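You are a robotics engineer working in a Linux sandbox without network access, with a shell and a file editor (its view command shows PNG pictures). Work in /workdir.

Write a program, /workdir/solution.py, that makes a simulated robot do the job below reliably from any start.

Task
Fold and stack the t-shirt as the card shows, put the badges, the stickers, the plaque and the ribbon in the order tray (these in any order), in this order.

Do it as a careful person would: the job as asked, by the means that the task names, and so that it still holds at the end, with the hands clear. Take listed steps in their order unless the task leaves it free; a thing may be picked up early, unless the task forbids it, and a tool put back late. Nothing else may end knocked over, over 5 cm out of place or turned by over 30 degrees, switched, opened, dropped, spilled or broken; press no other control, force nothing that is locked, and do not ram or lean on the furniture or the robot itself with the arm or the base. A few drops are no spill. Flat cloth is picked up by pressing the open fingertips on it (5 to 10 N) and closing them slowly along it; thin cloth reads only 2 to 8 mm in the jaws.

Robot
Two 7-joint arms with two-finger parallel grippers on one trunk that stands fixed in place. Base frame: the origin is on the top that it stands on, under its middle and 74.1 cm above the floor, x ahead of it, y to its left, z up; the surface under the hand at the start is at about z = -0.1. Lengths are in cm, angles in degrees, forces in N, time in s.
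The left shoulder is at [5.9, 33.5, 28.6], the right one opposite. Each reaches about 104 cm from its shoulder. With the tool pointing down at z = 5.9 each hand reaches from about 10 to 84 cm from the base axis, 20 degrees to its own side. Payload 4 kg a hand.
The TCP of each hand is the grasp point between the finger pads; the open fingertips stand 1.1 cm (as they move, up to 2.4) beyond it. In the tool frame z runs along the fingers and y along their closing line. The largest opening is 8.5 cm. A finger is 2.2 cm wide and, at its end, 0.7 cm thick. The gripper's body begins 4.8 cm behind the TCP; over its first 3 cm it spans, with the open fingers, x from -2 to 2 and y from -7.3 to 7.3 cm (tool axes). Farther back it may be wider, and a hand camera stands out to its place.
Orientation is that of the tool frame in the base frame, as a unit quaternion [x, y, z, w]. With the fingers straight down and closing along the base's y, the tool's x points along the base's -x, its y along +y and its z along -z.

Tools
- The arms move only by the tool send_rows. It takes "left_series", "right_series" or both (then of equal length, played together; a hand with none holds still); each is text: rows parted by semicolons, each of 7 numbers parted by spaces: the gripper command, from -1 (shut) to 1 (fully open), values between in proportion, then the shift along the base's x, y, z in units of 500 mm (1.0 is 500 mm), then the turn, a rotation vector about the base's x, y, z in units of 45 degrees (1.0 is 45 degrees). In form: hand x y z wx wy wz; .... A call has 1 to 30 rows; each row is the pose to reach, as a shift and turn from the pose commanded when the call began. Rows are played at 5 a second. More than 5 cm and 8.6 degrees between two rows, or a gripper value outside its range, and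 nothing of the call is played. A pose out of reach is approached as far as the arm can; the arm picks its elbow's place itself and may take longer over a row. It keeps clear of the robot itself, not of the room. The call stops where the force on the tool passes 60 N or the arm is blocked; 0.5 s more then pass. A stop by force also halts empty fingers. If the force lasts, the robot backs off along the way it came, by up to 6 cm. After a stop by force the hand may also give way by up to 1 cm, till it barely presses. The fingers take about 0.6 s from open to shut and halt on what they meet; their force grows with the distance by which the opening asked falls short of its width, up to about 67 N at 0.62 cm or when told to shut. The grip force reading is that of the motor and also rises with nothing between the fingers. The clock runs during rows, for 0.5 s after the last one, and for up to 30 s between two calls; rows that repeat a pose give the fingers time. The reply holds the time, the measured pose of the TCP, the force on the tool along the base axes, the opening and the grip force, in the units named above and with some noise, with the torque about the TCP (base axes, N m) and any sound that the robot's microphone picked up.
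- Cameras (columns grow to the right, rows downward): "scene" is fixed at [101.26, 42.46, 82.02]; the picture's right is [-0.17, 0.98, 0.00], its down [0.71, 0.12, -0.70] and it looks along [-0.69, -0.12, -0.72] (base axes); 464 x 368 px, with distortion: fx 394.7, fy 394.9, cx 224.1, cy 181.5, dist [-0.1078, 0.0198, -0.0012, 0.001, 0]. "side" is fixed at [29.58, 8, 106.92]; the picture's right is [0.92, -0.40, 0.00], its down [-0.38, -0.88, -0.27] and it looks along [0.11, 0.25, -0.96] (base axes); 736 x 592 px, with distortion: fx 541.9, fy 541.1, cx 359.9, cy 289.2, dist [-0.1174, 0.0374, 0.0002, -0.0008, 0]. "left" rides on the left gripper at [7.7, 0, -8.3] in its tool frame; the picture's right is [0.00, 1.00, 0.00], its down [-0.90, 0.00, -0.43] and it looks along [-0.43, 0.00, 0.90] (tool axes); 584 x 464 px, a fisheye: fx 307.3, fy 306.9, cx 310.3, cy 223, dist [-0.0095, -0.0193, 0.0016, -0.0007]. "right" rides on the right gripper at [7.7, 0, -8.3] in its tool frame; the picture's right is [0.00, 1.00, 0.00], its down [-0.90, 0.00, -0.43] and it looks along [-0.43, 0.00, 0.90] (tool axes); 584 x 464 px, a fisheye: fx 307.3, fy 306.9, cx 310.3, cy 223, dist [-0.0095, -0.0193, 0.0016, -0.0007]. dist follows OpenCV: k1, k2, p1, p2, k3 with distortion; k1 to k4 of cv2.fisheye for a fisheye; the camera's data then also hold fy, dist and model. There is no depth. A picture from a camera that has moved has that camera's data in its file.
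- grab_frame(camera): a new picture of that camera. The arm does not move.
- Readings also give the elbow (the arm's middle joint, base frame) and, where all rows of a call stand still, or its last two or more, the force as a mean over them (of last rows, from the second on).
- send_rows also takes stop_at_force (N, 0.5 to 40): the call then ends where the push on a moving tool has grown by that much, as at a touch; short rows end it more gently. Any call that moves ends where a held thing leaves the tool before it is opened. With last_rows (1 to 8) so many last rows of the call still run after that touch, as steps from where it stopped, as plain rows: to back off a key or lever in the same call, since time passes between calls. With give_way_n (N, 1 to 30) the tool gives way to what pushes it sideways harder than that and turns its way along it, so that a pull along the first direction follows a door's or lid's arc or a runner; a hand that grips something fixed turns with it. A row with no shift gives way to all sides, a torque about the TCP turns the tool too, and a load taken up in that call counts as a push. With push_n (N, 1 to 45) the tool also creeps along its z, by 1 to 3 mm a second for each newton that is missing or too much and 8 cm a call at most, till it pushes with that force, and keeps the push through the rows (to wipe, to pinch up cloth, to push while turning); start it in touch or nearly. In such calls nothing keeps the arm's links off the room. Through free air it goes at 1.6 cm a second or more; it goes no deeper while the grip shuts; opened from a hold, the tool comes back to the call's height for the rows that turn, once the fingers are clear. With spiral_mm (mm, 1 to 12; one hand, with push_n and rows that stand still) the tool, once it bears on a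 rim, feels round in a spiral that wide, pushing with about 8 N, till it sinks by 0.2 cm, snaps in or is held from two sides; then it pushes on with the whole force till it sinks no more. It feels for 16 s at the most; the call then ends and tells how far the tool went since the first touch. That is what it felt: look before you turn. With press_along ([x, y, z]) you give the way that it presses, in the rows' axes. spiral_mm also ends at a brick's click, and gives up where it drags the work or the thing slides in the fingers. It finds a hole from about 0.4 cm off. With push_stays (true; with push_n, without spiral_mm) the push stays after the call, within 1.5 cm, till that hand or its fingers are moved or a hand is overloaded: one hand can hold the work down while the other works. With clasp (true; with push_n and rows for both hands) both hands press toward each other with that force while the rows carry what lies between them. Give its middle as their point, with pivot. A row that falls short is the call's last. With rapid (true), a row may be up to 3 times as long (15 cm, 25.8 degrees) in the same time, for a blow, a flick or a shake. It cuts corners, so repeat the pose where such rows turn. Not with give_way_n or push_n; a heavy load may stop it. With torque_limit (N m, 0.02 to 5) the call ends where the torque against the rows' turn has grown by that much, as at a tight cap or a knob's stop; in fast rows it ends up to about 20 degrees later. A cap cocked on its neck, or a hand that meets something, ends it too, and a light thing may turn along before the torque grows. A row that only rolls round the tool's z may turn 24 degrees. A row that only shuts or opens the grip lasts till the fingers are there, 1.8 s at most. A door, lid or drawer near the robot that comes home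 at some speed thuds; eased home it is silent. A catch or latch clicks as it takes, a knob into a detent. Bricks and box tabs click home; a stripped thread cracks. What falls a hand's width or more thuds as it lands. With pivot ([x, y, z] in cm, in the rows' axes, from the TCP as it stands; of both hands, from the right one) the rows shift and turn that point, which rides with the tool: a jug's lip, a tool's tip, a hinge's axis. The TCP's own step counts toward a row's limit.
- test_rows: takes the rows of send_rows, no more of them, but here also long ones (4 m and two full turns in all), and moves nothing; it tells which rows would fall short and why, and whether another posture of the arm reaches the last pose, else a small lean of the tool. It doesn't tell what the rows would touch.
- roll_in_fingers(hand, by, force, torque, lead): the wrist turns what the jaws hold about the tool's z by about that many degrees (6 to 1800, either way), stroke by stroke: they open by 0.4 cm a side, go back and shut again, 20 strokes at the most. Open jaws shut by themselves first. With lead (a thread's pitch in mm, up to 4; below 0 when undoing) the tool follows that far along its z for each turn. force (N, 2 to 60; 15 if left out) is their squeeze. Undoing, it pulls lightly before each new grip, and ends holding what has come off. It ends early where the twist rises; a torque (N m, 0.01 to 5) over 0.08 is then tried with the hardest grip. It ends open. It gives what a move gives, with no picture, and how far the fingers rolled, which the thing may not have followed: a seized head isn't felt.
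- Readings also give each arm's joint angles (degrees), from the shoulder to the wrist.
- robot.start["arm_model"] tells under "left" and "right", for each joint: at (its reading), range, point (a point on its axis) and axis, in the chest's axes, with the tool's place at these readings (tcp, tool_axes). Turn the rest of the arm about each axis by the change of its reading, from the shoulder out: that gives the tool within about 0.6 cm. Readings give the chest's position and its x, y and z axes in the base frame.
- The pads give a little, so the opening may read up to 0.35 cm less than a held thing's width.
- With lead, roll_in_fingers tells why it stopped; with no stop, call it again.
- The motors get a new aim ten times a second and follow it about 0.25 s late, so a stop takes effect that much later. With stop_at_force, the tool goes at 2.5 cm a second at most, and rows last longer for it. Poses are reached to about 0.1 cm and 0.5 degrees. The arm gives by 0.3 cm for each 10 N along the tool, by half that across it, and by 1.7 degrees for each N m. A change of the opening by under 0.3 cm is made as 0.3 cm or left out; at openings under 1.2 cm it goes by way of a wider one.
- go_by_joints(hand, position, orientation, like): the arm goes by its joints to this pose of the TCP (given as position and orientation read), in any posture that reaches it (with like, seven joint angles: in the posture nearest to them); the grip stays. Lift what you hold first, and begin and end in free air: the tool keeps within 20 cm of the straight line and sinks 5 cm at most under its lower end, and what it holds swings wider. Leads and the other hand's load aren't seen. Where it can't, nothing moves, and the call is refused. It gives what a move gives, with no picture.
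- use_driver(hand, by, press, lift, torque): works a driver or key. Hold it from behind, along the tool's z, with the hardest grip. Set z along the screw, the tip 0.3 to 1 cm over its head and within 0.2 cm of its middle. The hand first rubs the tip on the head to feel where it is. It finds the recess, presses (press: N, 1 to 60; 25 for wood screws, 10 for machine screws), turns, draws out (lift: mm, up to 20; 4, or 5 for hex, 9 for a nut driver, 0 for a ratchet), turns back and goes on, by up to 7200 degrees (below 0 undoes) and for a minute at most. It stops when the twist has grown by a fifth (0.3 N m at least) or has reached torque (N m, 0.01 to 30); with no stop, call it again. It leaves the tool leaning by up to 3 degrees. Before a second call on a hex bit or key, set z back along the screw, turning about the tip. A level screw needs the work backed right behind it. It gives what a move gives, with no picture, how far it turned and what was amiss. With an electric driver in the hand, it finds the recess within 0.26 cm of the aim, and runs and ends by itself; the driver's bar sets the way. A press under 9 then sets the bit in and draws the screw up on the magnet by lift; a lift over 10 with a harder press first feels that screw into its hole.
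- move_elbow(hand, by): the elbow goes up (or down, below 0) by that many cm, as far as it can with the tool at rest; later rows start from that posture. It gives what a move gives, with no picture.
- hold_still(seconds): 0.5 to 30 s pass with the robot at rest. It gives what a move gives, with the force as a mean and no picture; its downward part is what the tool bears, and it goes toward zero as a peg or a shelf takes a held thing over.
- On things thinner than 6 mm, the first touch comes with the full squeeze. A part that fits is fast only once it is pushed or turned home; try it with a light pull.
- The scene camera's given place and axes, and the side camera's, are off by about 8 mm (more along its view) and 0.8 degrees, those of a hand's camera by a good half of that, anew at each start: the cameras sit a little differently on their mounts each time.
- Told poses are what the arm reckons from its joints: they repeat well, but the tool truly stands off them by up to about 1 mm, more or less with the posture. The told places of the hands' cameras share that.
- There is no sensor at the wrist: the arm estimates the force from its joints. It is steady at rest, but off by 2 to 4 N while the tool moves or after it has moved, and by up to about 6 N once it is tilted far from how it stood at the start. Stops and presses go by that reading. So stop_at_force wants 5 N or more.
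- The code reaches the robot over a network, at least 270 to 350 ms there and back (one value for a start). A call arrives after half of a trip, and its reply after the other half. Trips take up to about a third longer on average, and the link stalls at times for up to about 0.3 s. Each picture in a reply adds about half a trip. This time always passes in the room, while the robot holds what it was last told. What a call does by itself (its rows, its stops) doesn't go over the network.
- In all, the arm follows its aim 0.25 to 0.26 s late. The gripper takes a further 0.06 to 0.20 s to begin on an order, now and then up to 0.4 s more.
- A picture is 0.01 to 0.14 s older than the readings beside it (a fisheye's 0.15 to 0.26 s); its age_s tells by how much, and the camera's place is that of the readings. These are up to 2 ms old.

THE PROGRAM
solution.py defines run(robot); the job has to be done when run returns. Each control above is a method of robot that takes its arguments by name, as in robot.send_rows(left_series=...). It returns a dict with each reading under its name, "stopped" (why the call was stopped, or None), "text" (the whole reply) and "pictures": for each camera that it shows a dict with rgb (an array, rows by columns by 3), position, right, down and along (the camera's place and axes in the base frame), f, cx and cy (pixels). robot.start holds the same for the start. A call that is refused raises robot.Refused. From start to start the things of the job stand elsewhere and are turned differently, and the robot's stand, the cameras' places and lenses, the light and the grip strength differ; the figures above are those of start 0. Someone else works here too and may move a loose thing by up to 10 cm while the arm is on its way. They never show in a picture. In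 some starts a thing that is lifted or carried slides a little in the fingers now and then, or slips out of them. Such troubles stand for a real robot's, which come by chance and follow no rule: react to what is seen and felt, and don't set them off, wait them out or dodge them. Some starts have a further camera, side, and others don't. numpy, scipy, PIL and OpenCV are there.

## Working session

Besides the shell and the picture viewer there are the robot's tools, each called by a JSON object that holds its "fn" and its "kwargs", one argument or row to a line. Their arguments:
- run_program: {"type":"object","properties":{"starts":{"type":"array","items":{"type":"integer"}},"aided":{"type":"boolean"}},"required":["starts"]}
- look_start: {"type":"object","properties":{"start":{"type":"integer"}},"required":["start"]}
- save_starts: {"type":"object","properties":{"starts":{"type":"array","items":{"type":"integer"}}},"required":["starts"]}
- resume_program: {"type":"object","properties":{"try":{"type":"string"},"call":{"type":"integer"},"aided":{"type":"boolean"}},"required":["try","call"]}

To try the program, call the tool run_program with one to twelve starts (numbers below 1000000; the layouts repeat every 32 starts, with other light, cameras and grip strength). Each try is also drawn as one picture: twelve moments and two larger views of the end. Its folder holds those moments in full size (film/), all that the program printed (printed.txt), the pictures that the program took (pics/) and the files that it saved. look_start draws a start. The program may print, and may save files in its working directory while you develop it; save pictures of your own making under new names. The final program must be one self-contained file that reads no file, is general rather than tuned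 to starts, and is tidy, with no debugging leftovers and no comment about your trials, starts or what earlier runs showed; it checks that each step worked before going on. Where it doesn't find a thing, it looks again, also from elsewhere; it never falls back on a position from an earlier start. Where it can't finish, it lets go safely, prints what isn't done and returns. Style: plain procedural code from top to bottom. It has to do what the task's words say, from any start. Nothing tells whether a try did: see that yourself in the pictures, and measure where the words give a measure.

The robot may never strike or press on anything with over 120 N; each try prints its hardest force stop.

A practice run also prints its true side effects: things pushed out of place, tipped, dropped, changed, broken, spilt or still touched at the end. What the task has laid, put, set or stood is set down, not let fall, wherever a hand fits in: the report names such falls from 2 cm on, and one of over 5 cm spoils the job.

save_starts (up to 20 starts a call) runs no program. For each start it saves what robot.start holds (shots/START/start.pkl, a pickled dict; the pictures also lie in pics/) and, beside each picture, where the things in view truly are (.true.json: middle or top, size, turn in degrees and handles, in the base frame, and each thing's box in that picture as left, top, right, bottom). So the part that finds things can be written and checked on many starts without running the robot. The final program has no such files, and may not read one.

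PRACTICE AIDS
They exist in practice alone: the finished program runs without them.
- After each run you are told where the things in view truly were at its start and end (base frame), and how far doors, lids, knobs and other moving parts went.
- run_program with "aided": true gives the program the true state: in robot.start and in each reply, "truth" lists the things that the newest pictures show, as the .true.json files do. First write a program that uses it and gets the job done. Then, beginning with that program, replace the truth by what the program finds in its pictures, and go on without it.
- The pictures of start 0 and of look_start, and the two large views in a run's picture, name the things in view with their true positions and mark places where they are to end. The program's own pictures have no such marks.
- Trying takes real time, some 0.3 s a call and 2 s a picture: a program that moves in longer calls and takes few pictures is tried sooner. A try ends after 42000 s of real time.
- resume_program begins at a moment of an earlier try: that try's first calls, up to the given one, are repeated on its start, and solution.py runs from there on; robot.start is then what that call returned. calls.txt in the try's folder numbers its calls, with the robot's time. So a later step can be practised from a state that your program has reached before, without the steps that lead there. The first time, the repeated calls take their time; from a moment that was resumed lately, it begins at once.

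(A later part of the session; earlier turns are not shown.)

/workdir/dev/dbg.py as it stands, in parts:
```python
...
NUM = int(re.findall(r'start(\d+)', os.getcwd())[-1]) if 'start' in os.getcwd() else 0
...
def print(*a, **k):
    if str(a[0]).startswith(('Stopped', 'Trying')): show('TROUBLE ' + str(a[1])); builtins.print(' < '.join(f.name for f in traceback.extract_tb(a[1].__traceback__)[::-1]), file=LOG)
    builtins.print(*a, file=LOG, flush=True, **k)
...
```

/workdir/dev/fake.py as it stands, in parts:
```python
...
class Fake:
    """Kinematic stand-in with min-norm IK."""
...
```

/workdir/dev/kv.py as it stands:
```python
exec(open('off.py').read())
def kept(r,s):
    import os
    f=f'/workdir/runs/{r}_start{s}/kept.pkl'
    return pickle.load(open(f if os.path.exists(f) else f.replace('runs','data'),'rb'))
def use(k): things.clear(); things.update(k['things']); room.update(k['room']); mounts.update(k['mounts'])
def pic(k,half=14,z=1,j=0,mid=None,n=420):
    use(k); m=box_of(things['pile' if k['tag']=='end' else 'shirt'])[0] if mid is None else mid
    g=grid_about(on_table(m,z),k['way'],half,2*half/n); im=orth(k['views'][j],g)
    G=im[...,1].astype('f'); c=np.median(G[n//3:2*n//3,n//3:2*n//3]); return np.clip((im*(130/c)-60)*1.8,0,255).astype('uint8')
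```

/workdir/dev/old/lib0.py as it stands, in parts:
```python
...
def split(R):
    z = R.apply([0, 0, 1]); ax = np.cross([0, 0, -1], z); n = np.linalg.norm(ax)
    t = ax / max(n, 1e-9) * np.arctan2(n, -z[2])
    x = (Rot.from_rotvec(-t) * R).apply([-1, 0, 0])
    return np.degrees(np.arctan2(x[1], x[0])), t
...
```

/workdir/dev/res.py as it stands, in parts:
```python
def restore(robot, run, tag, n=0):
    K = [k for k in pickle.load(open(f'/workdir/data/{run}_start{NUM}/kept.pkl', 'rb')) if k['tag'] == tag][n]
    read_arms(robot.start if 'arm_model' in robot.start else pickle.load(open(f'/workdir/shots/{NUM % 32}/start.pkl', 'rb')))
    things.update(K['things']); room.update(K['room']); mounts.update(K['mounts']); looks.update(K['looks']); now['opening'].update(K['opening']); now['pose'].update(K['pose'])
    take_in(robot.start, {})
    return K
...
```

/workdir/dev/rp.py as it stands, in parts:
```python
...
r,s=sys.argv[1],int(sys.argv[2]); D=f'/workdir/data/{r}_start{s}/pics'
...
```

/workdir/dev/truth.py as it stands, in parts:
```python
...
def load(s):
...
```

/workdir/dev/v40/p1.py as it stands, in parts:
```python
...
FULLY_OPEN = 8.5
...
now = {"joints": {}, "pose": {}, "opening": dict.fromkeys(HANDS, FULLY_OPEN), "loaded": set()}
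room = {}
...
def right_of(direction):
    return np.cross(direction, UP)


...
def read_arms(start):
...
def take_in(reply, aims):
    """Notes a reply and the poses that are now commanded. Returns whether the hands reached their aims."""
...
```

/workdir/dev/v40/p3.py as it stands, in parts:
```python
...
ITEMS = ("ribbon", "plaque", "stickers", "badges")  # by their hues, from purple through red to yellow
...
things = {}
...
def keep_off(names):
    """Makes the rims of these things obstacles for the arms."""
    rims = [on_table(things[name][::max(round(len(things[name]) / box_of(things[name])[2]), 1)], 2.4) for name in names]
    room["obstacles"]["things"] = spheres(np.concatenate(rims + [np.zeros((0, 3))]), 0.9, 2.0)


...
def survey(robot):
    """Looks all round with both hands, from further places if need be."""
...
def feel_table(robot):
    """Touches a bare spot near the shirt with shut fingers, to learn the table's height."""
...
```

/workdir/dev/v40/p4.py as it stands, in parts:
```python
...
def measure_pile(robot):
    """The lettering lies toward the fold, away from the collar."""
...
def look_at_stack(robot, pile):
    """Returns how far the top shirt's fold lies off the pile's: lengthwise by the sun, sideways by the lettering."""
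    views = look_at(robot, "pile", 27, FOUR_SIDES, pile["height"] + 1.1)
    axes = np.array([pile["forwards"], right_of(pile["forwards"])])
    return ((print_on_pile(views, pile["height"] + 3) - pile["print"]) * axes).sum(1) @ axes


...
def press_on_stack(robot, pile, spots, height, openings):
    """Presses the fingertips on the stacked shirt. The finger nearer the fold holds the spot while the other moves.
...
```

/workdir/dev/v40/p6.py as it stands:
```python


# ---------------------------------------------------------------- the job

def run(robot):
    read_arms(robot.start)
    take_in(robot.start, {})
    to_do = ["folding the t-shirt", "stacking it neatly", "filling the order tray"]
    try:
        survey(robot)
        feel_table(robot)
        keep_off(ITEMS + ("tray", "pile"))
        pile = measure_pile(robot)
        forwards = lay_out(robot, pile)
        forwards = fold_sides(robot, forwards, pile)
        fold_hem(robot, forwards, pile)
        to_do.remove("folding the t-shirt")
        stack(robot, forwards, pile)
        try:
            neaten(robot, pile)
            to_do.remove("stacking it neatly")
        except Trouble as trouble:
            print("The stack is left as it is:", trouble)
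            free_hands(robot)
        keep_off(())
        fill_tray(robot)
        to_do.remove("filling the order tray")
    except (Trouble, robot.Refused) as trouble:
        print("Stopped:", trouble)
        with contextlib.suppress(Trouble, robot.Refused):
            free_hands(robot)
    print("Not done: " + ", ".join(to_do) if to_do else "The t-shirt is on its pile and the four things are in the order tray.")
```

```bash
cd /workdir/dev; cat > mkk.py <<'E'
# mkk.py run start: rebuilds the program's state (kept.pkl) from the saved pictures; prints the calls that end each look at the stack
src=open('rp.py').read().split('_go=go')[0]; exec(src)
F=[f for f in sorted(glob.glob(D+'/*.png')) if '/000' not in f]; P=[json.load(open(f[:-3]+'json')) for f in F]
f=Fake(s%32,globals()); read_arms(f.start); take_in(f.start,{})
p=f.start['pictures']['left']; k=np.array([p['right'],p['down'],p['along']])@(now['pose']['left'][:3,3]-p['position'])
tip=np.array([p['position']+k@np.array([p['right'],p['down'],p['along']]) for p in P])
survey(f); feel_table(f); room['table']=tip[10:14,2].mean()-25; keep_off(ITEMS+('tray','pile')); pile=measure_pile(f)
E=[i for i in range(20,len(F)-3) if np.ptp(tip[i:i+4],axis=0).max()<1 and abs(tip[i,2]-room['table']-27)<.5]
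C=[l.split()[0] for l in open(f'/workdir/runs/{r}_start{s}/calls.txt') if 'grab_frame' in l]
print(s,'table %.2f'%room['table'],'truth',load(s%32)[1]['badges']['foot_top_z'][0],'calls',[C[i+3] for i in E],k)
pickle.dump([dict(tag='end',things=things,room=room,mounts=mounts,looks=looks,opening=now['opening'],pose={},pile=pile)],open(f'/workdir/data/{r}_start{s}/kept.pkl','wb'))
E
export OMP_NUM_THREADS=1; (python3 mkk.py 037 1026; python3 mkk.py 037 1030) & (python3 mkk.py 040 3093; python3 mkk.py 040 3095); wait
cat > e25.py <<'E'
def report(pile):
    f = pile['forwards']; W = np.array([-f, f, -right_of(f), right_of(f)])
    print('   overhang', (things['pile'] @ W.T).max(0) - (pile['outline'] @ W.T).max(0))
def begin(robot):
    pile = restore(robot, {80: '031', 1026: '037', 1030: '037'}.get(NUM, '040'), 'end')['pile']
    off = look_at_stack(robot, pile); report(pile)
    return pile, off
E
cat > e26.py <<'E'
def run2(robot):
    pile, off = begin(robot)
    for height in (2.0, 1.65, 1.3):
        press_on_stack(robot, pile, [(pile["length"] - 8, aside) for aside in (5.9, -6.3)], height, np.linspace(2.2, FULLY_OPEN, 12))
        look_at_stack(robot, pile); report(pile)
E
bash mk.sh p1.py p2.py p3.py p4.py p5.py p6.py dbg.py res.py e25.py e26.py
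cat > eva.py <<'E'
# eva.py run start: all looks at the stack
import sys,os,subprocess,cv2,numpy as np,glob
n=len(glob.glob(f'/workdir/runs/{sys.argv[1]}_start{sys.argv[2]}/k*_end.png')); R=[]
for i in range(n): subprocess.run(['python3','ev.py']+sys.argv[1:],env=dict(os.environ,I=str(i),OMP_NUM_THREADS='1')); R.append(cv2.imread('a.png')[:,:440])
cv2.imwrite('a.png',np.hstack([np.vstack([r[:,:220],r[:,220:]]) for r in R]))
os.system(f"grep -E 'off \\[|overhang|TROUBLE|pinched|Error' /workdir/runs/{sys.argv[1]}_start{sys.argv[2]}/log.txt")
E
```

```text
   diverges s/001_left.png left 7.0
   diverges /002_right.png right 11.5
1026 table -0.49 truth -0.4 calls ['141', '150', '152', '154', '156'] [-0.1  2.3 13.1]
   diverges s/001_left.png left 4.3
   diverges /002_right.png right 7.7
   diverges s/006_left.png left 3.1
   diverges s/008_left.png left 3.3
   diverges s/011_left.png left 3.2
   diverges s/013_left.png left 3.1
   diverges /014_right.png right 2.5
   diverges /017_right.png right 3.6
   diverges /019_right.png right 4.0
   diverges /022_right.png right 3.2
3093 table -0.21 truth -0.1 calls ['152', '161', '163', '165', '167'] [-0.2  2.3 13. ]
   diverges s/001_left.png left 3.4
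   diverges /002_right.png right 5.2
1030 table -0.38 truth -0.3 calls ['179', '194'] [-0.2  2.3 13. ]
   diverges /002_right.png right 4.6
   diverges s/006_left.png left 2.2
   diverges s/008_left.png left 2.5
   diverges s/011_left.png left 3.0
   diverges s/013_left.png left 2.7
   diverges /014_right.png right 2.1
   diverges /017_right.png right 2.7
   diverges /019_right.png right 3.1
   diverges /022_right.png right 2.7
3095 table -0.61 truth -0.5 calls ['168', '183'] [-0.2  2.3 13. ]
```

```bash
cd /workdir/dev; cat > x.py <<'E'
exec(open('kv.py').read())
for s in (1024,2051,2052,2061,2066,2074):
    k=kept('039',s)[0]; print(s,'%.2f'%k['room']['table'],load(s%32)[1]['badges']['foot_top_z'][0],end=' | ')
E
python3 x.py
```

```text
1024 -0.07 -0.1 | 2051 -0.94 -0.9 | 2052 -0.18 -0.2 | 2061 -0.34 -0.3 | 2066 -0.37 -0.4 | 2074 -0.73 -0.7 | 
```

{"fn": "resume_program", "kwargs": {
  "try": "037_start1026",
  "call": 141,
  "aided": true
}}

```text
start 1026: the program ran to its end; ended at 528 s after 41 calls; force stops 0; side effects: none; picture: runs/041_start1026/film.png
truly, at the start (base frame, cm): green t-shirt middle [28.9, -10.1, 2.8], its own corners (two of the hem, then the upper outer ends) [[22.2, -14.3, -0.2], [28.1, -10.1, -0.2], [38.0, -16.4, -0.3], [20.4, -6.0, -0.3]], the middle of its top edge [37.3, -8.1, 0.1], 21% lying open; badges middle [42.1, -34.4, 1.1], turned 48.0 degrees; order tray top [61.6, -28.7, 0.0], turned -43.0 degrees; stickers middle [48.3, -39.1, 1.3], turned -83.0 degrees; plaque middle [51.3, -47.1, 0.6], turned 42.0 degrees; ribbon middle [55.8, -53.7, 0.9], turned 13.0 degrees; folded green t-shirt middle [32.6, -54.6, 2.6]; folded green t-shirt middle [32.5, -53.7, 0.6]; order tray middle [61.6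, -28.7, 1.2], turned -43.0 degrees
truly, at the end (base frame, cm): green t-shirt middle [32.2, -54.5, 4.7], its own corners (two of the hem, then the upper outer ends) [[36.7, -44.3, 4.7], [41.6, -50.1, 5.2], [31.4, -51.0, 4.0], [35.9, -56.8, 5.1]], the middle of its top edge [40.9, -47.7, 4.4], 28% lying open; badges middle [42.1, -34.4, 1.1], turned 48.0 degrees; order tray top [61.6, -28.7, 0.0], turned -43.0 degrees; stickers middle [48.3, -39.1, 1.3], turned -83.0 degrees; plaque middle [51.3, -47.1, 0.6], turned 42.0 degrees; ribbon middle [55.8, -53.7, 0.9], turned 13.0 degrees; folded green t-shirt middle [32.6, -54.6, 2.5]; folded green t-shirt middle [32.5, -53.7, 0.6]
```

```bash
cd /workdir/dev; ls; for f in p1 p2 p3 p4 p5 p6; do cmp $f.py v40/$f.py; done; cat mk.sh; wc -l p?.py
```

```text
a.png
b.png
c.png
cam.py
dbg.py
dr.py
dry.py
e10.py
e11.py
e12.py
e13.py
e14.py
e15.py
e16.py
e17.py
e18.py
e19.py
e20.py
e21.py
e22.py
e23.py
e24.py
e25.py
e26.py
e8.py
e9.py
ed.py
ev.py
ev2.sh
eva.py
fake.py
fin.py
h1.py
h1.sh
km.py
kv.py
mk.sh
mkk.py
montage.py
o.png
off.py
old
p1.py
p1_021.py
p2.py
p3.py
p4.py
p4_021.py
p4_023.py
p5.py
p6.py
qm.py
qs.py
res.py
rp.py
seq.py
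st.py
sv.sh
t1.py
t10.py
t10.sh
t11.py
t12.py
t13.py
t14.py
t15.py
t16.py
t17.py
t18.py
t19.py
t2.py
t20.py
t21.py
t22.py
t23.py
t24.py
t25.py
t3.py
t30.py
t31.py
t32.py
t33.py
t34.py
t35.py
t36.py
t37.py
t38.py
t39.py
t4.py
t40.py
t41.py
t42.py
t43.py
t44.py
t45.py
t46.py
t47.py
t48.py
t49.py
t5.py
t50.py
t51.py
t52.py
t53.py
t54.py
t55.py
t56.py
t57.py
t58.py
t59.py
t6.py
t60.py
t61.py
t62.py
t63.py
t7.py
t8.py
t9.py
truth.py
v1.py
v24
v26
v27
v35
v37
v40
view.py
x.py
#!/bin/bash
cd /workdir/dev; cat "$@" > ../solution.py; python3 -m py_compile ../solution.py
  455 p1.py
  112 p2.py
  215 p3.py
  501 p4.py
  151 p5.py
   32 p6.py
 1466 total
```

```bash
cd /workdir/dev; cat e25.py e26.py; OMP_NUM_THREADS=1 python3 eva.py 041 1026; ls /workdir; ls /workdir/* | head -80
```

```text
def report(pile):
    f = pile['forwards']; W = np.array([-f, f, -right_of(f), right_of(f)])
    print('   overhang', (things['pile'] @ W.T).max(0) - (pile['outline'] @ W.T).max(0))
def begin(robot):
    pile = restore(robot, {80: '031', 1026: '037', 1030: '037'}.get(NUM, '040'), 'end')['pile']
    off = look_at_stack(robot, pile); report(pile)
    return pile, off
def run2(robot):
    pile, off = begin(robot)
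    for height in (2.0, 1.65, 1.3):
        press_on_stack(robot, pile, [(pile["length"] - 8, aside) for aside in (5.9, -6.3)], height, np.linspace(2.2, FULLY_OPEN, 12))
        look_at_stack(robot, pile); report(pile)
1026 corners (0.5,-9.7) (0.1,9.0) (20.1,9.5) (20.7,-9.6) neck (20.6,0.4) hem (20.3,-4.3) (20.1,3.0) top 7.7
1026 corners (0.4,-9.7) (0.0,9.1) (20.1,9.5) (20.8,-9.7) neck (20.4,0.5) hem (20.4,-4.4) (20.1,3.0) top 7.2
1026 corners (2.6,-10.4) (0.4,8.4) (20.2,9.7) (21.5,-9.6) neck (21.8,1.4) hem (21.2,-4.1) (20.6,3.5) top 7.0
1026 corners (2.4,-10.4) (0.2,8.4) (20.1,9.8) (21.5,-9.6) neck (21.7,1.3) hem (21.1,-4.1) (20.5,3.5) top 7.0
   off [-0.4 -0.2]
   overhang [ 0.3 -0.3  0.8  0.6]
   off [-0.5 -0.2]
   overhang [ 0.4 -0.1  0.8  0.7]
   off [ 1.2 -0.6]
   overhang [0.2 1.9 1.5 1.1]
   off [ 0.9 -0.5]
   overhang [0.3 1.5 1.5 1. ]
__pycache__
data
dev
pics
runs
shots
solution.py
start0
/workdir/solution.py

/workdir/__pycache__:
solution.cpython-313.pyc

/workdir/data:
009_start107
009_start11
009_start139
009_start171
009_start203
009_start235
009_start267
009_start299
009_start331
009_start363
009_start43
009_start75
011_start0
011_start1
011_start10
011_start13
011_start18
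011_start19
011_start21
011_start25
011_start26
011_start28
011_start4
011_start9
014_start0
014_start1
014_start10
014_start11
014_start13
014_start18
014_start19
014_start21
014_start25
014_start26
014_start28
014_start4
016_start0
016_start1
016_start10
016_start13
016_start14
016_start16
016_start19
016_start2
016_start20
016_start26
016_start8
016_start9
021_start0
021_start1
021_start10
021_start13
021_start14
021_start16
021_start19
021_start2
021_start20
021_start26
021_start4
021_start8
022_start11
022_start12
022_start15
022_start23
022_start24
022_start27
022_start29
022_start3
022_start31
022_start5
022_start6
022_start7
023_start0
023_start1
```

View /workdir/dev/a.png

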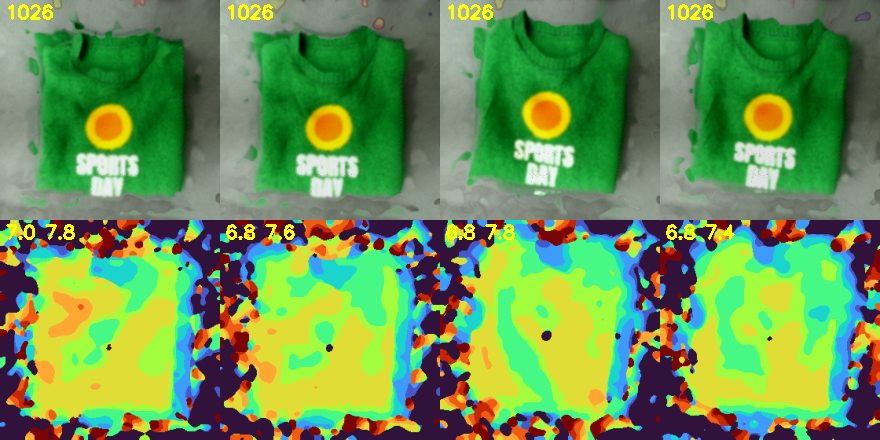

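```bash
cd /workdir/dev; cat p4.py
```

```text
# ---------------------------------------------------------------- strokes with the cloth

# How cloth is pinched: the opening, how far the hand tips outward as it shuts, how deep it presses, and the opening that lets go.
THIN, SLEEVE, THICK = (3.4, 0, 0.13, 2), (4.0, 0, 0.13, 2), (7.9, 18, 0.25, 3.5)
# Where the folded shirt is held: so far in from its shoulders and so far to either side of its middle.
GRIP_DEPTH, GRIP_ASIDE = 4.5, 6.6


def pinch_stations(spot, inward, pinch):
    """The inner finger is set on the spot and stays there, while the outer one scoops the cloth up against it.
    On many layers the hand tips outward as it shuts, so that the outer finger stays on the table."""
    outer, closing = spot - (pinch[0] - 1.5) * inward, heading(inward)
    return [station(on_table(spot - 2 * inward, HOVER + 1), closing, twist=25, tilt=25)] + [
        station(tip, closing, -inward * pinch[1] * share, twist=12, tilt=8 if pinch is THICK else 15, level=True)
        for tip, share in ((outer, 0.37), (spot, 1))]


def laying_tracks(spots, inwards, drawn_in, ends, way, descent, lean, pinch=THIN):
    """Both hands pinch the cloth at spots, lift it (moving by drawn_in) till it hangs free, carry it over and lay it
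    down along way, so that they finish at ends. The descent lists how far before and above the ends they pass."""
    spots, ends = on_table(np.array(spots)), np.array(ends)
    turn = wrap(heading(ends[1] - ends[0]) - heading(spots[1] - spots[0]))
    descent = [ends.mean(0) - way * back + UP * height for back, height in descent + [(-1, HOVER + 1)]]
    lifted = (spots.mean(0) + drawn_in) * [1, 1, 0] + descent[0] * UP
    over = (lifted + descent[0]) / 2 + 1.5 * UP
    over[0] = max(over[0], 30 * min(np.linalg.norm(descent[0] - lifted) / 40, 1))
    path = [(spots.mean(0) + (lifted - spots.mean(0)) * [0.3, 0.3, 0.45], 0, 0, 0), (lifted, 0.15, 1, 0), (over, 0.6, 1, 0)]
    path += [(middle, 1, 1, share) for middle, share in zip(descent, (0, 0, 0.5, 1, 1, 1, 0.7))]
    tracks = []
    for spot, end, inward in zip(spots, ends, inwards):
        tracks.append(pinch_stations(spot, inward, pinch))
        first, last = spot - spots.mean(0), end - ends.mean(0)
        for middle, turned, spread, share in path:
            span = np.linalg.norm(first) + spread * (np.linalg.norm(last) - np.linalg.norm(first))
            tip = middle + span * toward(heading(first) + turned * turn)
            tracks[-1].append(station(tip, heading(inward) + turned * turn, way * lean * share, 50 - 25 * share, 50 - 20 * share))
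    return tracks


def folding_track(spot, end, rise, last_height, inward=None, pinch=THIN):
    """A hand pinches the cloth at spot and takes it over to end in an arc."""
    way = (end - spot) * [1, 1, 0]
    inward = unit(way) if inward is None else inward
    arc = [spot + way * along + UP * (last_height + np.linalg.norm(way) * rise * up)
           for along, up in ((0.12, 0.55), (0.4, 1), (0.72, 0.8), (0.95, 0.25), (1, 0))]
    arc += [arc[-1] + 3 * unit(way) + 1.5 * UP, on_table(end + 3 * unit(way), HOVER + 1)]
    return pinch_stations(spot, inward, pinch) + [station(tip, heading(inward), twist=22, tilt=25) for tip in arc]


def shake_out_tracks(tips, hem, forwards):
    """The sleeves stick out of the heap on both sides. The shirt hangs a little askew from them."""
    across = unit((tips[1] - tips[0]) * [1, 1, 0])
    ends = hem + np.array([(22.7, 16.4), (28.4, -19.2)]) @ [forwards, right_of(forwards)]
    descent = [(29.5, 34), (29, 27.5), (14, 13), (1, 2), (0, 0.8), (-3, 2.3)]
    return laying_tracks([tips[0] + 4.2 * across, tips[1] - 3.9 * across], [across, -across], 0 * UP, ends,
                         right_of(unit(ends[1] - ends[0])), descent, 0, SLEEVE)


def hem_lift_tracks(corners, inward, hem, forwards, length):
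    """The first corner is to become the right one."""
    across = unit(corners[1] - corners[0])
    inward = unit(inward - across * (inward @ across))
    spots = [corners[0] + 2 * inward + 1.5 * across, corners[1] + 2 * inward - 1.5 * across]
    ends = [hem + 1.7 * forwards + right_of(forwards) * sign * (np.linalg.norm(spots[1] - spots[0]) - 1) for sign in (0.5, -0.5)]
    descent = [(length - 0.5, length + 2.5), (length - 1, length - 4), (0.45 * length, 0.42 * length), (1, 2), (0, 0.8), (-3, 2.3)]
    return laying_tracks(spots, [inward] * 2, 18 * inward, ends, -forwards, descent, 15)


def side_fold_tracks(sleeve, corner, hem, forwards, width, above_corner):
    outward = right_of(forwards) * np.sign((corner - hem) @ right_of(forwards))
    spots = [sleeve - 2.8 * outward, corner - 2 * outward + above_corner * forwards]
    return [folding_track(spot, spot - 2 * outward * ((spot - hem) @ outward - crease), 0.36, 0.7)
            for spot, crease in zip(spots, (width / 2 - 0.2, width / 2 - 0.5))]


def hem_fold_tracks(corners, collar, forwards):
    """The first corner is the right one."""
    side = right_of(forwards)
    spots = [corner + 2.2 * forwards - 2 * sign * side for corner, sign in zip(corners, (1, -1))]
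    return [folding_track(spot, collar - 4.7 * forwards + side * sign * ((spots[0] - spots[1]) @ side + 0.3), 0.42, 1.3)
            for spot, sign in zip(spots, (0.5, -0.5))]


def stacking_tracks(fold, forwards, to_shoulders, pile, short=0):
    """Takes the packet by both shoulders and lays it on the pile the other way up, with its fold so much short of the pile's."""
    hang, drag = to_shoulders - GRIP_DEPTH, 0.5 if short else 3
    spots = [fold + hang * forwards + GRIP_ASIDE * sign * right_of(forwards) for sign in (1, -1)]
    middle = pile["fold"] + UP * pile["height"] + (hang + short) * pile["forwards"]
    ends = [middle - GRIP_ASIDE * sign * right_of(pile["forwards"]) for sign in (1, -1)]
    descent = [(hang + drag, hang + 4.5), (hang + drag - 0.5, hang - 2), (0.38 * hang, 0.58 * hang), (1, 2.8), (0, 1.6), (-6.5, 1.9)]
    return laying_tracks(spots, [-forwards] * 2, -0.7 * hang * forwards, ends, pile["forwards"], descent, 50, THICK)


def plan_pinch(tracks, finely=True):
    """Plans a stroke that begins with a pinch. It costs more where an outer finger comes down close to another thing."""
    fingers = np.array([down[:3] - 1.9 * toward(down[3]) for _, down, *_ in tracks if down[2] < room["table"] + 1]).reshape(-1, 3)
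    leeway = min(distance_from(things[name], fingers).min(initial=np.inf) for name in things if name != "shirt")
    stroke, cramped = plan(tracks, finely=finely), UNWORKABLE * max((3.4 - leeway) / 2.4, 0) ** 3
    return dict(stroke, cost=stroke["cost"] + cramped, cramped=cramped)


def easiest(choices, finely=True):
    """Plans the first of several choices (a dict of tracks), and further ones only while the stroke is hard."""
    best = {"effort": np.inf}
    for rank, (choice, tracks) in enumerate(choices.items()):
        drawback = 4 * np.sqrt(rank)
        if drawback + 3 < best["effort"]:
            stroke = plan_pinch(tracks, finely)
            best = min(best, dict(stroke, choice=choice, effort=stroke["cost"] + drawback), key=lambda s: s["effort"])
    return best


def seated(pose, opening, by=0 * UP):
    """A step of a way at which the lower fingertip is at the pose's height. Fingers draw back as they open."""
    lowest = abs(pose[2, 0]) + abs(pose[2, 1]) * (opening / 2 + 0.5) - 0.024 * max(opening - 1.3, 0) ** 2
    return shifted(pose, by + UP * lowest), opening


def holding(hand):
    return now["reply"][hand + "_width"] > 0.06


def layers_left_behind(robot, outward):
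    """Whether both hands, having raised an edge of the shirt and drawn it inward, see some of it still lying there."""
    middle = np.mean([now["pose"][hand][:3, 3] for hand in HANDS], 0)
    grid = grid_about(on_table(middle, 1), outward, 14, 0.2)
    beyond = ((grid - middle) @ outward > 3.3) & (distance_from(things["shirt"], grid) < 1)
    return all(shares([dict(snap(robot, hand), clear=1)], grid, [GREEN])[0][0][beyond].sum() > 60 for hand in HANDS)


def carry_cloth(robot, stroke, pinch, pace):
    """Runs a stroke. Returns False, with the cloth left or put back where it lay, if something is in the fingers' way
    or if they have not got hold of all its layers."""
    opening, _, press, loose = pinch
    move(robot, {hand: [(now["pose"][hand], THIN[0])] for hand in stroke["poses"]})
    get_ready(robot, stroke)
    down, first, raised, last, cleared, end = stroke["marks"][[1, 2, 3, -3, -2, -1]]
    approach, feel, scoop, lift, give_up, carry, release = ({} for _ in range(7))
    for hand, poses in stroke["poses"].items():
        outward = unit(poses[down, :3, 3] - poses[first, :3, 3])
        sideways = poses[first, :3, 1] * np.sign(poses[first, :3, 1] @ outward) * [1, 1, 0]
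        closing = [(opening, 5), (opening, 1.3), (opening, -0.05)] + [(width, -press) for width in np.linspace(opening, 1.3, round(0.85 * opening))]
        untipped = pose_from(poses[down, :3, :3], poses[first, :3, 3])
        steps = []
        for width, height in closing + [(0, 0.05 - press), (0, -0.05), (0, 0), (0, 1.2)]:
            pose = part_way(poses[first], untipped, np.interp(width, [1.3, opening], [0, 1]))
            steps.append(seated(pose, width, UP * height + sideways * width / 2))
        approach[hand] = [(pose, opening) for pose in poses[:down // 2 + 1]] + steps[:1]
        feel[hand], scoop[hand] = steps[1:2], steps[2:]
        lift[hand] = [seated(pose, 0) for pose in poses[first + 1:raised + 1]]
        give_up[hand] = [seated(poses[first], width, outward * along + UP * up)
                         for width, along, up in ((0, 0, 1.2), (loose, 0.1, 1.2), (loose, 1, 1.3), (loose, 2.5, 2.7))]
        give_up[hand] += [(poses[down // 2], loose), (poses[0], loose)]
        carry[hand] = [seated(pose, 0) for pose in poses[raised + 1:last + 1]]
        away = unit((poses[cleared] - poses[last])[:3, 3] * [1, 1, 0])
        release[hand] = [seated(poses[last], loose, away * along + UP * up) for along, up in ((0.1, 0), (0.5, 0), (1, 0.1))]
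        release[hand] += [seated(pose, loose) for pose in poses[last + 1:]]
    move_past(robot, approach)
    move(robot, feel, stop_at_force=20)
    if now["reply"]["stopped"]:
        move_past(robot, {hand: way[::-1] for hand, way in approach.items()})
        return False
    move_past(robot, scoop)
    if all(map(holding, scoop)):
        move(robot, lift, pace)
        if all(map(holding, scoop)) and not (pinch is THICK and len(scoop) == 2 and layers_left_behind(robot, outward)):
            move_past(robot, carry, pace)
            move(robot, release, [1.5] * (3 + cleared - last) + [4.5] * (end - cleared))
            return True
        move(robot, {hand: way[::-1] for hand, way in lift.items()}, pace)
    move_past(robot, give_up, 2)
    return False


# ---------------------------------------------------------------- the shirt

LEAST_PRINT = 200


def print_on(views, outline, height):
    """The points within an outline of cloth that show the print."""
    grid = grid_about(on_table(outline.mean(0), height), toward(0), 30, 0.2)
    (green,), seen = shares(views, grid, [GREEN])
    return grid[seen & (distance_from(outline, grid) < -1.5) & (green < 0.3)]


def print_on_pile(views, height):
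    """The middles of the sun and of the lettering under it that are printed on the pile's top shirt."""
    grid = grid_about(on_table(things["pile"].mean(0), height), toward(0), 18, 0.15)
    (share,), _ = shares(views, grid, [SUNNY])
    sun = max(patches((share > 0.5) & (distance_from(things["pile"], grid) < -2), grid), key=area_of, default=None)
    if sun is not None and area_of(sun) > 8:
        printed = print_on(views, things["pile"], height)
        lettering = printed[np.abs(distance_from(sun, printed) - 3.1) < 2.4]
        if len(lettering):
            return np.array([box_of(sun)[0], on_table(lettering.mean(0))])
    raise Trouble("no print is to be seen on the pile")


def measure_pile(robot):
    """The lettering lies toward the fold, away from the collar."""
    sun, lettering = print_on_pile(look_at(robot, "pile", 25), 3.7)
    middle, along, _, _ = box_of(things["pile"])
    forwards = max((along, -along, right_of(along), -right_of(along)), key=lambda way: way @ (middle - lettering))
    length, width = np.ptp(things["pile"] @ forwards), np.ptp(things["pile"] @ right_of(forwards))
    pile = {"fold": middle - forwards * length / 2, "forwards": forwards, "length": length, "width": width, "height": 3.7,
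            "print": np.array([sun, lettering]), "outline": things["pile"]}
    descents = {short: [track[-7:] for track in stacking_tracks(middle, forwards, length - 1, pile, short)] for short in (0, 3, 5, 7, 9)}
    pile["short"] = easiest(descents)["choice"]
    return pile


def best_place(edge, pinched, strokes_at):
    """Finds the middle of the hem and the direction of the collar for which the shirt lies on bare table and the strokes
    are easy. Its right edge and the spots that will be pinched there are given along and across from the hem's middle."""
    cells = grid_about(on_table(35 * toward(0)), toward(0), 80, 1)
    leeway = leeway_on_table(cells)
    middles = cells[(leeway > 12) & (cells[..., 0] > 10)]
    levels = np.linspace(0, edge[-1][0], 25)
    cloth = np.array([(level, share * np.interp(level, *edge.T)) for level in levels for share in np.linspace(-1, 1, 5 if level else 15)])
    options = []
    for forwards in toward(heading(room["back"]) + np.arange(0, 360, 10)):
        hems = middles - levels.mean() * forwards

        def lack(points, wanted):
            covered = hems[:, None] + points @ [forwards, right_of(forwards)] - cells[0, 0]
            return np.maximum(wanted - ndimage.map_coordinates(leeway, [covered[..., 0], -covered[..., 1]], order=1, cval=-9), 0)

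        crowded = 0.3 * lack(cloth, 4).max(1) ** 3
        guess = crowded + 0.12 * (lack(np.r_[pinched, np.multiply(pinched, [1, -1])], 10) ** 2).sum(1)
        guess += np.linalg.norm(middles - 38 * toward(0), axis=1) / 10
        for _ in range(3):
            k = np.argmin(guess)
            options.append((guess[k], crowded[k], hems[k], forwards))
            guess[np.linalg.norm(hems - hems[k], axis=1) < 3] = np.inf
    best = (80, None, None)
    for _, crowded, hem, forwards in sorted(options, key=lambda option: option[0])[:60]:
        strokes = list(strokes_at(hem, forwards))
        costs = np.zeros(len(strokes))
        for finely, k in itertools.product((False, True), range(len(strokes))):
            if crowded + costs.sum() < best[0] - 1:
                costs[k] = easiest(strokes[k], finely)["effort"]
        if crowded + costs.sum() < best[0] - 1:
            best = (crowded + costs.sum(), hem, forwards)
    if best[1] is None:
        raise Trouble("there is no room to lay out the shirt")
    return best[1:]


def hem_corners_at(hem, forwards, width):
    return hem + np.outer([0.5, -0.5], right_of(forwards) * width)


def strip_at(hem, forwards, start, end, width):
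    return np.array([corner + forwards * along for corner in hem_corners_at(hem, forwards, width) for along in np.linspace(start, end, 9)])


def free_pulls(outline, forwards, distances):
    """Those of the distances by which cloth can be pulled along its length and still lie on bare table."""
    return [0] + [by for by in distances if leeway_on_table(outline + by * forwards).min() > 1.5]


def side_fold_choices(sleeve, corner, hem, forwards, width):
    return {above: side_fold_tracks(sleeve, corner, hem, forwards, width, above) for above in (1.6, 4, 7)}


def hem_fold_choices(corners, collar, forwards):
    hem = np.mean(corners, 0)
    strip = strip_at(hem, forwards, 0, (collar - hem) @ forwards, np.linalg.norm(corners[0] - corners[1]))
    return {by: hem_fold_tracks(corners + by * forwards, collar + by * forwards, forwards) for by in free_pulls(strip, forwards, (5, -5, 10, -10))}


def stacking_choices(fold, forwards, to_shoulders, pile):
    packet = strip_at(fold, forwards, 0, to_shoulders, pile["width"])
    return {by: stacking_tracks(fold + by * forwards, forwards, to_shoulders, pile, pile["short"]) for by in free_pulls(packet, forwards, (-8, -16))}


def folding_place(pile, lying=None):
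    length, width = 2 * pile["length"], pile["width"]

    def strokes_at(hem, forwards):
        corners = hem_corners_at(hem, forwards, 1.7 * width)
        yield {0: hem_lift_tracks(*(lying or (corners, forwards)), hem, forwards, length)}
        for corner in corners:
            yield side_fold_choices(hem + 1.45 * (corner - hem) + 0.7 * length * forwards, corner, hem, forwards, width)
        yield stacking_choices(hem + forwards * length / 2, forwards, length / 2 - 1, pile)
        yield hem_fold_choices(hem_corners_at(hem, forwards, width), hem + length * forwards, forwards)

    edge = np.array([(0, 0.87), (0.58, 0.87), (0.66, 1.18), (0.85, 1.05), (1, 0.3)]) * [length, width]
    return best_place(edge, [(1, 0.82 * width), (0.7 * length, 1.1 * width)], strokes_at)


def shaking_place(tips, hem, forwards, pile):
    length, width = 2 * pile["length"], pile["width"]

    def strokes_at(at, way):
        yield {0: hem_lift_tracks(hem_corners_at(at, way, 1.7 * width), way, hem, forwards, length)}
        yield {0: shake_out_tracks(tips, at, way)}

    return best_place(np.array([(0, 0.87), (0.5, 0.87), (0.66, 1.1)]) * [length, width], [(1, 0.82 * width)], strokes_at)


def sleeve_tips(heap):
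    apart = np.linalg.norm(heap[:, None] - heap, axis=-1)
    return sorted(heap[list(np.unravel_index(apart.argmax(), apart.shape))], key=lambda tip: tip @ right_of(room["back"]))


def extreme(outline, way):
    """Where an outline reaches farthest in a direction."""
    reach = outline @ unit(way)
    return on_table(outline[reach > reach.max() - 0.25].mean(0))


def edge_point(through, way):
    """Where a line through a point leaves the shirt."""
    offsets = things["shirt"] - through
    aside = np.abs(offsets @ right_of(way))
    return on_table(through + way * (offsets[aside < aside.min() + 0.5] @ way).max())


def hem_corners(forwards):
    return np.array([extreme(things["shirt"], sign * right_of(forwards) - forwards) for sign in (1, -1)])


def body_axis(outline, forwards, start, end):
    """A point on the middle line between the side edges, level with the outline's near end, and that line's direction."""
    along, across = outline @ forwards, outline @ right_of(forwards)
    levels = along.min() + np.linspace(start, end, 12)
    middles = [(band.min() + band.max()) / 2 for band in (across[np.abs(along - level) < 0.5] for level in levels)]
    line = np.polyfit(levels, middles, 1)
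    point = on_table(along.min() * forwards + np.polyval(line, along.min()) * right_of(forwards))
    return point, unit(forwards + line[0] * right_of(forwards))


def shrunk(outline, by):
    middle, lengthwise, length, width = box_of(outline)
    axes = np.array([lengthwise, right_of(lengthwise)])
    return outline - 2 * by * ((outline - middle) @ axes.T / [length, width]) @ axes


def work_cloth(robot, plan_stroke, pinch, pace):
    """Plans a stroke for the shirt as it lies and runs it. Where the fingers have no room or get no hold, they go farther in."""
    measured = things["shirt"]
    for farther_in, bearable in ((0, 8), (0.6, 10), (1.2, 15), (2, UNWORKABLE)):
        things["shirt"] = shrunk(measured, farther_in)
        stroke = plan_stroke()
        if stroke["cramped"] < bearable:
            if carry_cloth(robot, stroke, pinch, pace):
                return
            look_at(robot, "shirt", 36)
            measured = things["shirt"]
    raise Trouble("the fingers get no hold of the shirt")


def pull(robot, shift):
    """Pulls the folded shirt over the table by the middle of its leading edge."""
    way = unit(shift)

    def plan_stroke():
        spot = edge_point(box_of(things["shirt"])[0], way) - 2.2 * way
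        return plan_pinch([folding_track(spot, spot + shift, 0, 0.9, -way)])

    work_cloth(robot, plan_stroke, THIN, 2)
    things["shirt"] = things["shirt"] + shift


def hem_is_spread(forwards, pile):
    right, left = hem_corners(forwards)
    return 1.4 < (right - left) @ right_of(forwards) / pile["width"] < 1.9


def shake_out(robot, hem, forwards, pile):
    """Lifts the heap by its sleeves, so that it falls open, and lays it down with the hem spread out."""
    for _ in range(3):
        work_cloth(robot, lambda: plan_pinch(shake_out_tracks(sleeve_tips(things["shirt"]), hem, forwards)), SLEEVE, 4)
        things["shirt"] = strip_at(hem, forwards, 0, 1.5 * pile["length"], 2.4 * pile["width"])
        look_at(robot, "shirt", 38)
        if hem_is_spread(forwards, pile):
            return
    raise Trouble("the shirt does not fall open")


def lay_out(robot, pile):
    """Shakes the heap out and then lays the shirt flat by its hem, face down. Returns the direction of its collar."""
    length, width = 2 * pile["length"], pile["width"]
    hem, forwards = folding_place(pile)
    at, way = shaking_place(sleeve_tips(things["shirt"]), hem, forwards, pile)
    shake_out(robot, at, way, pile)
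    if plan_pinch(hem_lift_tracks(hem_corners(way), way, hem, forwards, length))["cost"] > 12:
        hem, forwards = folding_place(pile, (hem_corners(way), way))
    for lying in (way, forwards, forwards):
        work_cloth(robot, lambda: plan_pinch(hem_lift_tracks(hem_corners(lying), lying, hem, forwards, length)), THIN, 3.8)
        things["shirt"] = strip_at(hem, forwards, 0, length, 2.3 * width)
        face_down = len(print_on(look_at(robot, "shirt", 42), strip_at(hem, forwards, 5, length - 5, width), 0.4)) < LEAST_PRINT
        if face_down and hem_is_spread(forwards, pile) and np.ptp(things["shirt"] @ forwards) > 0.95 * length:
            return forwards
    raise Trouble("the shirt does not lie flat and face down")


def fold_sides(robot, forwards, pile):
    """Folds both sides in, with their sleeves. Returns the direction of the strip that is left."""
    hem, forwards = body_axis(things["shirt"], forwards, 4, 20)
    collar = np.array([extreme(things["shirt"], forwards + slope * right_of(forwards)) for slope in (0.2, -0.2)])
    if 7 < np.linalg.norm(collar[0] - collar[1]) < 13:
        forwards = unit(collar.mean(0) - hem)
    for k, outward in enumerate((right_of(forwards), -right_of(forwards))):
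        def plan_stroke():
            upper = things["shirt"][(things["shirt"] - hem) @ forwards > pile["length"]]
            return easiest(side_fold_choices(extreme(upper, outward), hem_corners(forwards)[k], hem, forwards, pile["width"]))

        work_cloth(robot, plan_stroke, THIN, 3)
        look_at(robot, "shirt", 38)
        if ((things["shirt"] - hem) @ outward).max() > pile["width"] / 2 + 4:
            raise Trouble("a side of the shirt has not stayed folded in")
    return body_axis(things["shirt"], forwards, 3, 2 * pile["length"] - 6)[1]


def fold_hem(robot, forwards, pile):
    def choices():
        hem = edge_point(body_axis(things["shirt"], forwards, 5, 2 * pile["length"] - 6)[0], -forwards)
        corners = []
        for outward in (right_of(forwards), -right_of(forwards)):
            side = edge_point(hem + 3.5 * forwards, outward)
            corners.append(side - forwards * np.clip((side - edge_point(side - 2.5 * outward, -forwards)) @ forwards, 2, 3.8))
        return hem_fold_choices(np.array(corners), hem + forwards * ((things["shirt"] - hem) @ forwards).max(), forwards)

    by = easiest(choices())["choice"]
    if by:
        pull(robot, by * forwards)
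        look_at(robot, "shirt", 38)
    work_cloth(robot, lambda: plan_pinch(choices()[0]), THIN, 3)
    things["shirt"] = strip_at(box_of(things["shirt"])[0], forwards, 0, pile["length"], pile["width"])
    look_at(robot, "shirt", 25, FOUR_SIDES, 0.9)
    if abs(np.ptp(things["shirt"] @ forwards) - pile["length"]) > 5:
        raise Trouble("the hem has not stayed at the collar")


def stack(robot, forwards, pile):
    def choices():
        fold, along = body_axis(things["shirt"], forwards, 3, 17)
        to_shoulders = min((edge_point(point, along) - fold) @ along for point in hem_corners_at(fold, along, 2 * GRIP_ASIDE + 2))
        return stacking_choices(fold, along, max(to_shoulders, np.ptp(things["shirt"] @ along) - 3), pile)

    by = easiest(choices())["choice"]
    if by:
        pull(robot, by * forwards)
        look_at(robot, "shirt", 25, FOUR_SIDES, 0.9)
    work_cloth(robot, lambda: plan_pinch(choices()[0]), THICK, 3)


def look_at_stack(robot, pile):
    """Returns how far the top shirt's fold lies off the pile's: lengthwise by the sun, sideways by the lettering."""
    views = look_at(robot, "pile", 27, FOUR_SIDES, pile["height"] + 1.1)
    axes = np.array([pile["forwards"], right_of(pile["forwards"])])
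    return ((print_on_pile(views, pile["height"] + 3) - pile["print"]) * axes).sum(1) @ axes


def draw_back(robot, pile, off):
    """Draws the stacked shirt back by its fold. The hand goes farther than the shirt has to, since the cloth gives."""
    forwards = pile["forwards"]
    grip = pile["fold"] + UP * (pile["height"] + 1) + 3.5 * forwards
    carry_cloth(robot, plan([folding_track(grip + off, grip - 1.7 * forwards, 0.1, 1, forwards, THICK)]), THICK, 2)


def press_on_stack(robot, pile, spots, height, openings):
    """Presses the fingertips on the stacked shirt. The finger nearer the fold holds the spot while the other moves.
    The jaws answer later than the arm, so they are given time to settle above each spot."""
    forwards = pile["forwards"]
    spots = pile["fold"] + np.array(spots) @ [forwards, right_of(forwards)]
    tips = [on_table(spots[0], HOVER + 1)] + [spot + UP * (pile["height"] + up) for spot in spots for up in (6.3, height, 6.3)]
    stroke = plan([[station(tip, heading(forwards), -5 * forwards, 10, 25, True) for tip in tips + [tips[-1] + 4 * UP]]], finely=False)
    get_ready(robot, stroke)
    (hand, poses), = stroke["poses"].items()
    way = [(poses[0], openings[0])]
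    for above, down, after in poses[stroke["marks"][1:-1]].reshape(-1, 3, 4, 4):
        steps = [(above, openings[0])] * 3 + [(shifted(down, 2 * UP), openings[0])]
        steps += [(down, opening) for opening in openings] + [(after, openings[-1])]
        way += [seated(pose, opening, forwards * max(opening - 1, openings[0]) / 2) for pose, opening in steps]
    move(robot, {hand: way + [(poses[-1], FULLY_OPEN)]}, 3)


def smooth_stack(robot, pile):
    """Strokes the shoulders flat on both sides of the collar and then pats the chest down."""
    press_on_stack(robot, pile, [(pile["length"] - 8, aside) for aside in (5.9, -6.3)], 1.3, np.linspace(2.2, FULLY_OPEN, 12))
    press_on_stack(robot, pile, [(3.3, -5.5), (7.7, -5.5), (6, 0), (3.3, 0), (3.3, 5.5), (7.7, 5.5)], 0.45, [FULLY_OPEN] * 2)


def neaten(robot, pile):
    """Draws the stacked shirt back if it overhangs and smooths it. It has to end face up and within the pile's edges."""
    off = look_at_stack(robot, pile)
    for _ in range(2):
        if off @ pile["forwards"] > 1.5:
            draw_back(robot, pile, off)
        smooth_stack(robot, pile)
        off = look_at_stack(robot, pile)
        if off @ pile["forwards"] < 2:
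            break
    if np.linalg.norm(off) > 2.5 or distance_from(pile["outline"], things["pile"]).max() > 2.5:
        raise Trouble("the shirt does not lie square on the pile")
```

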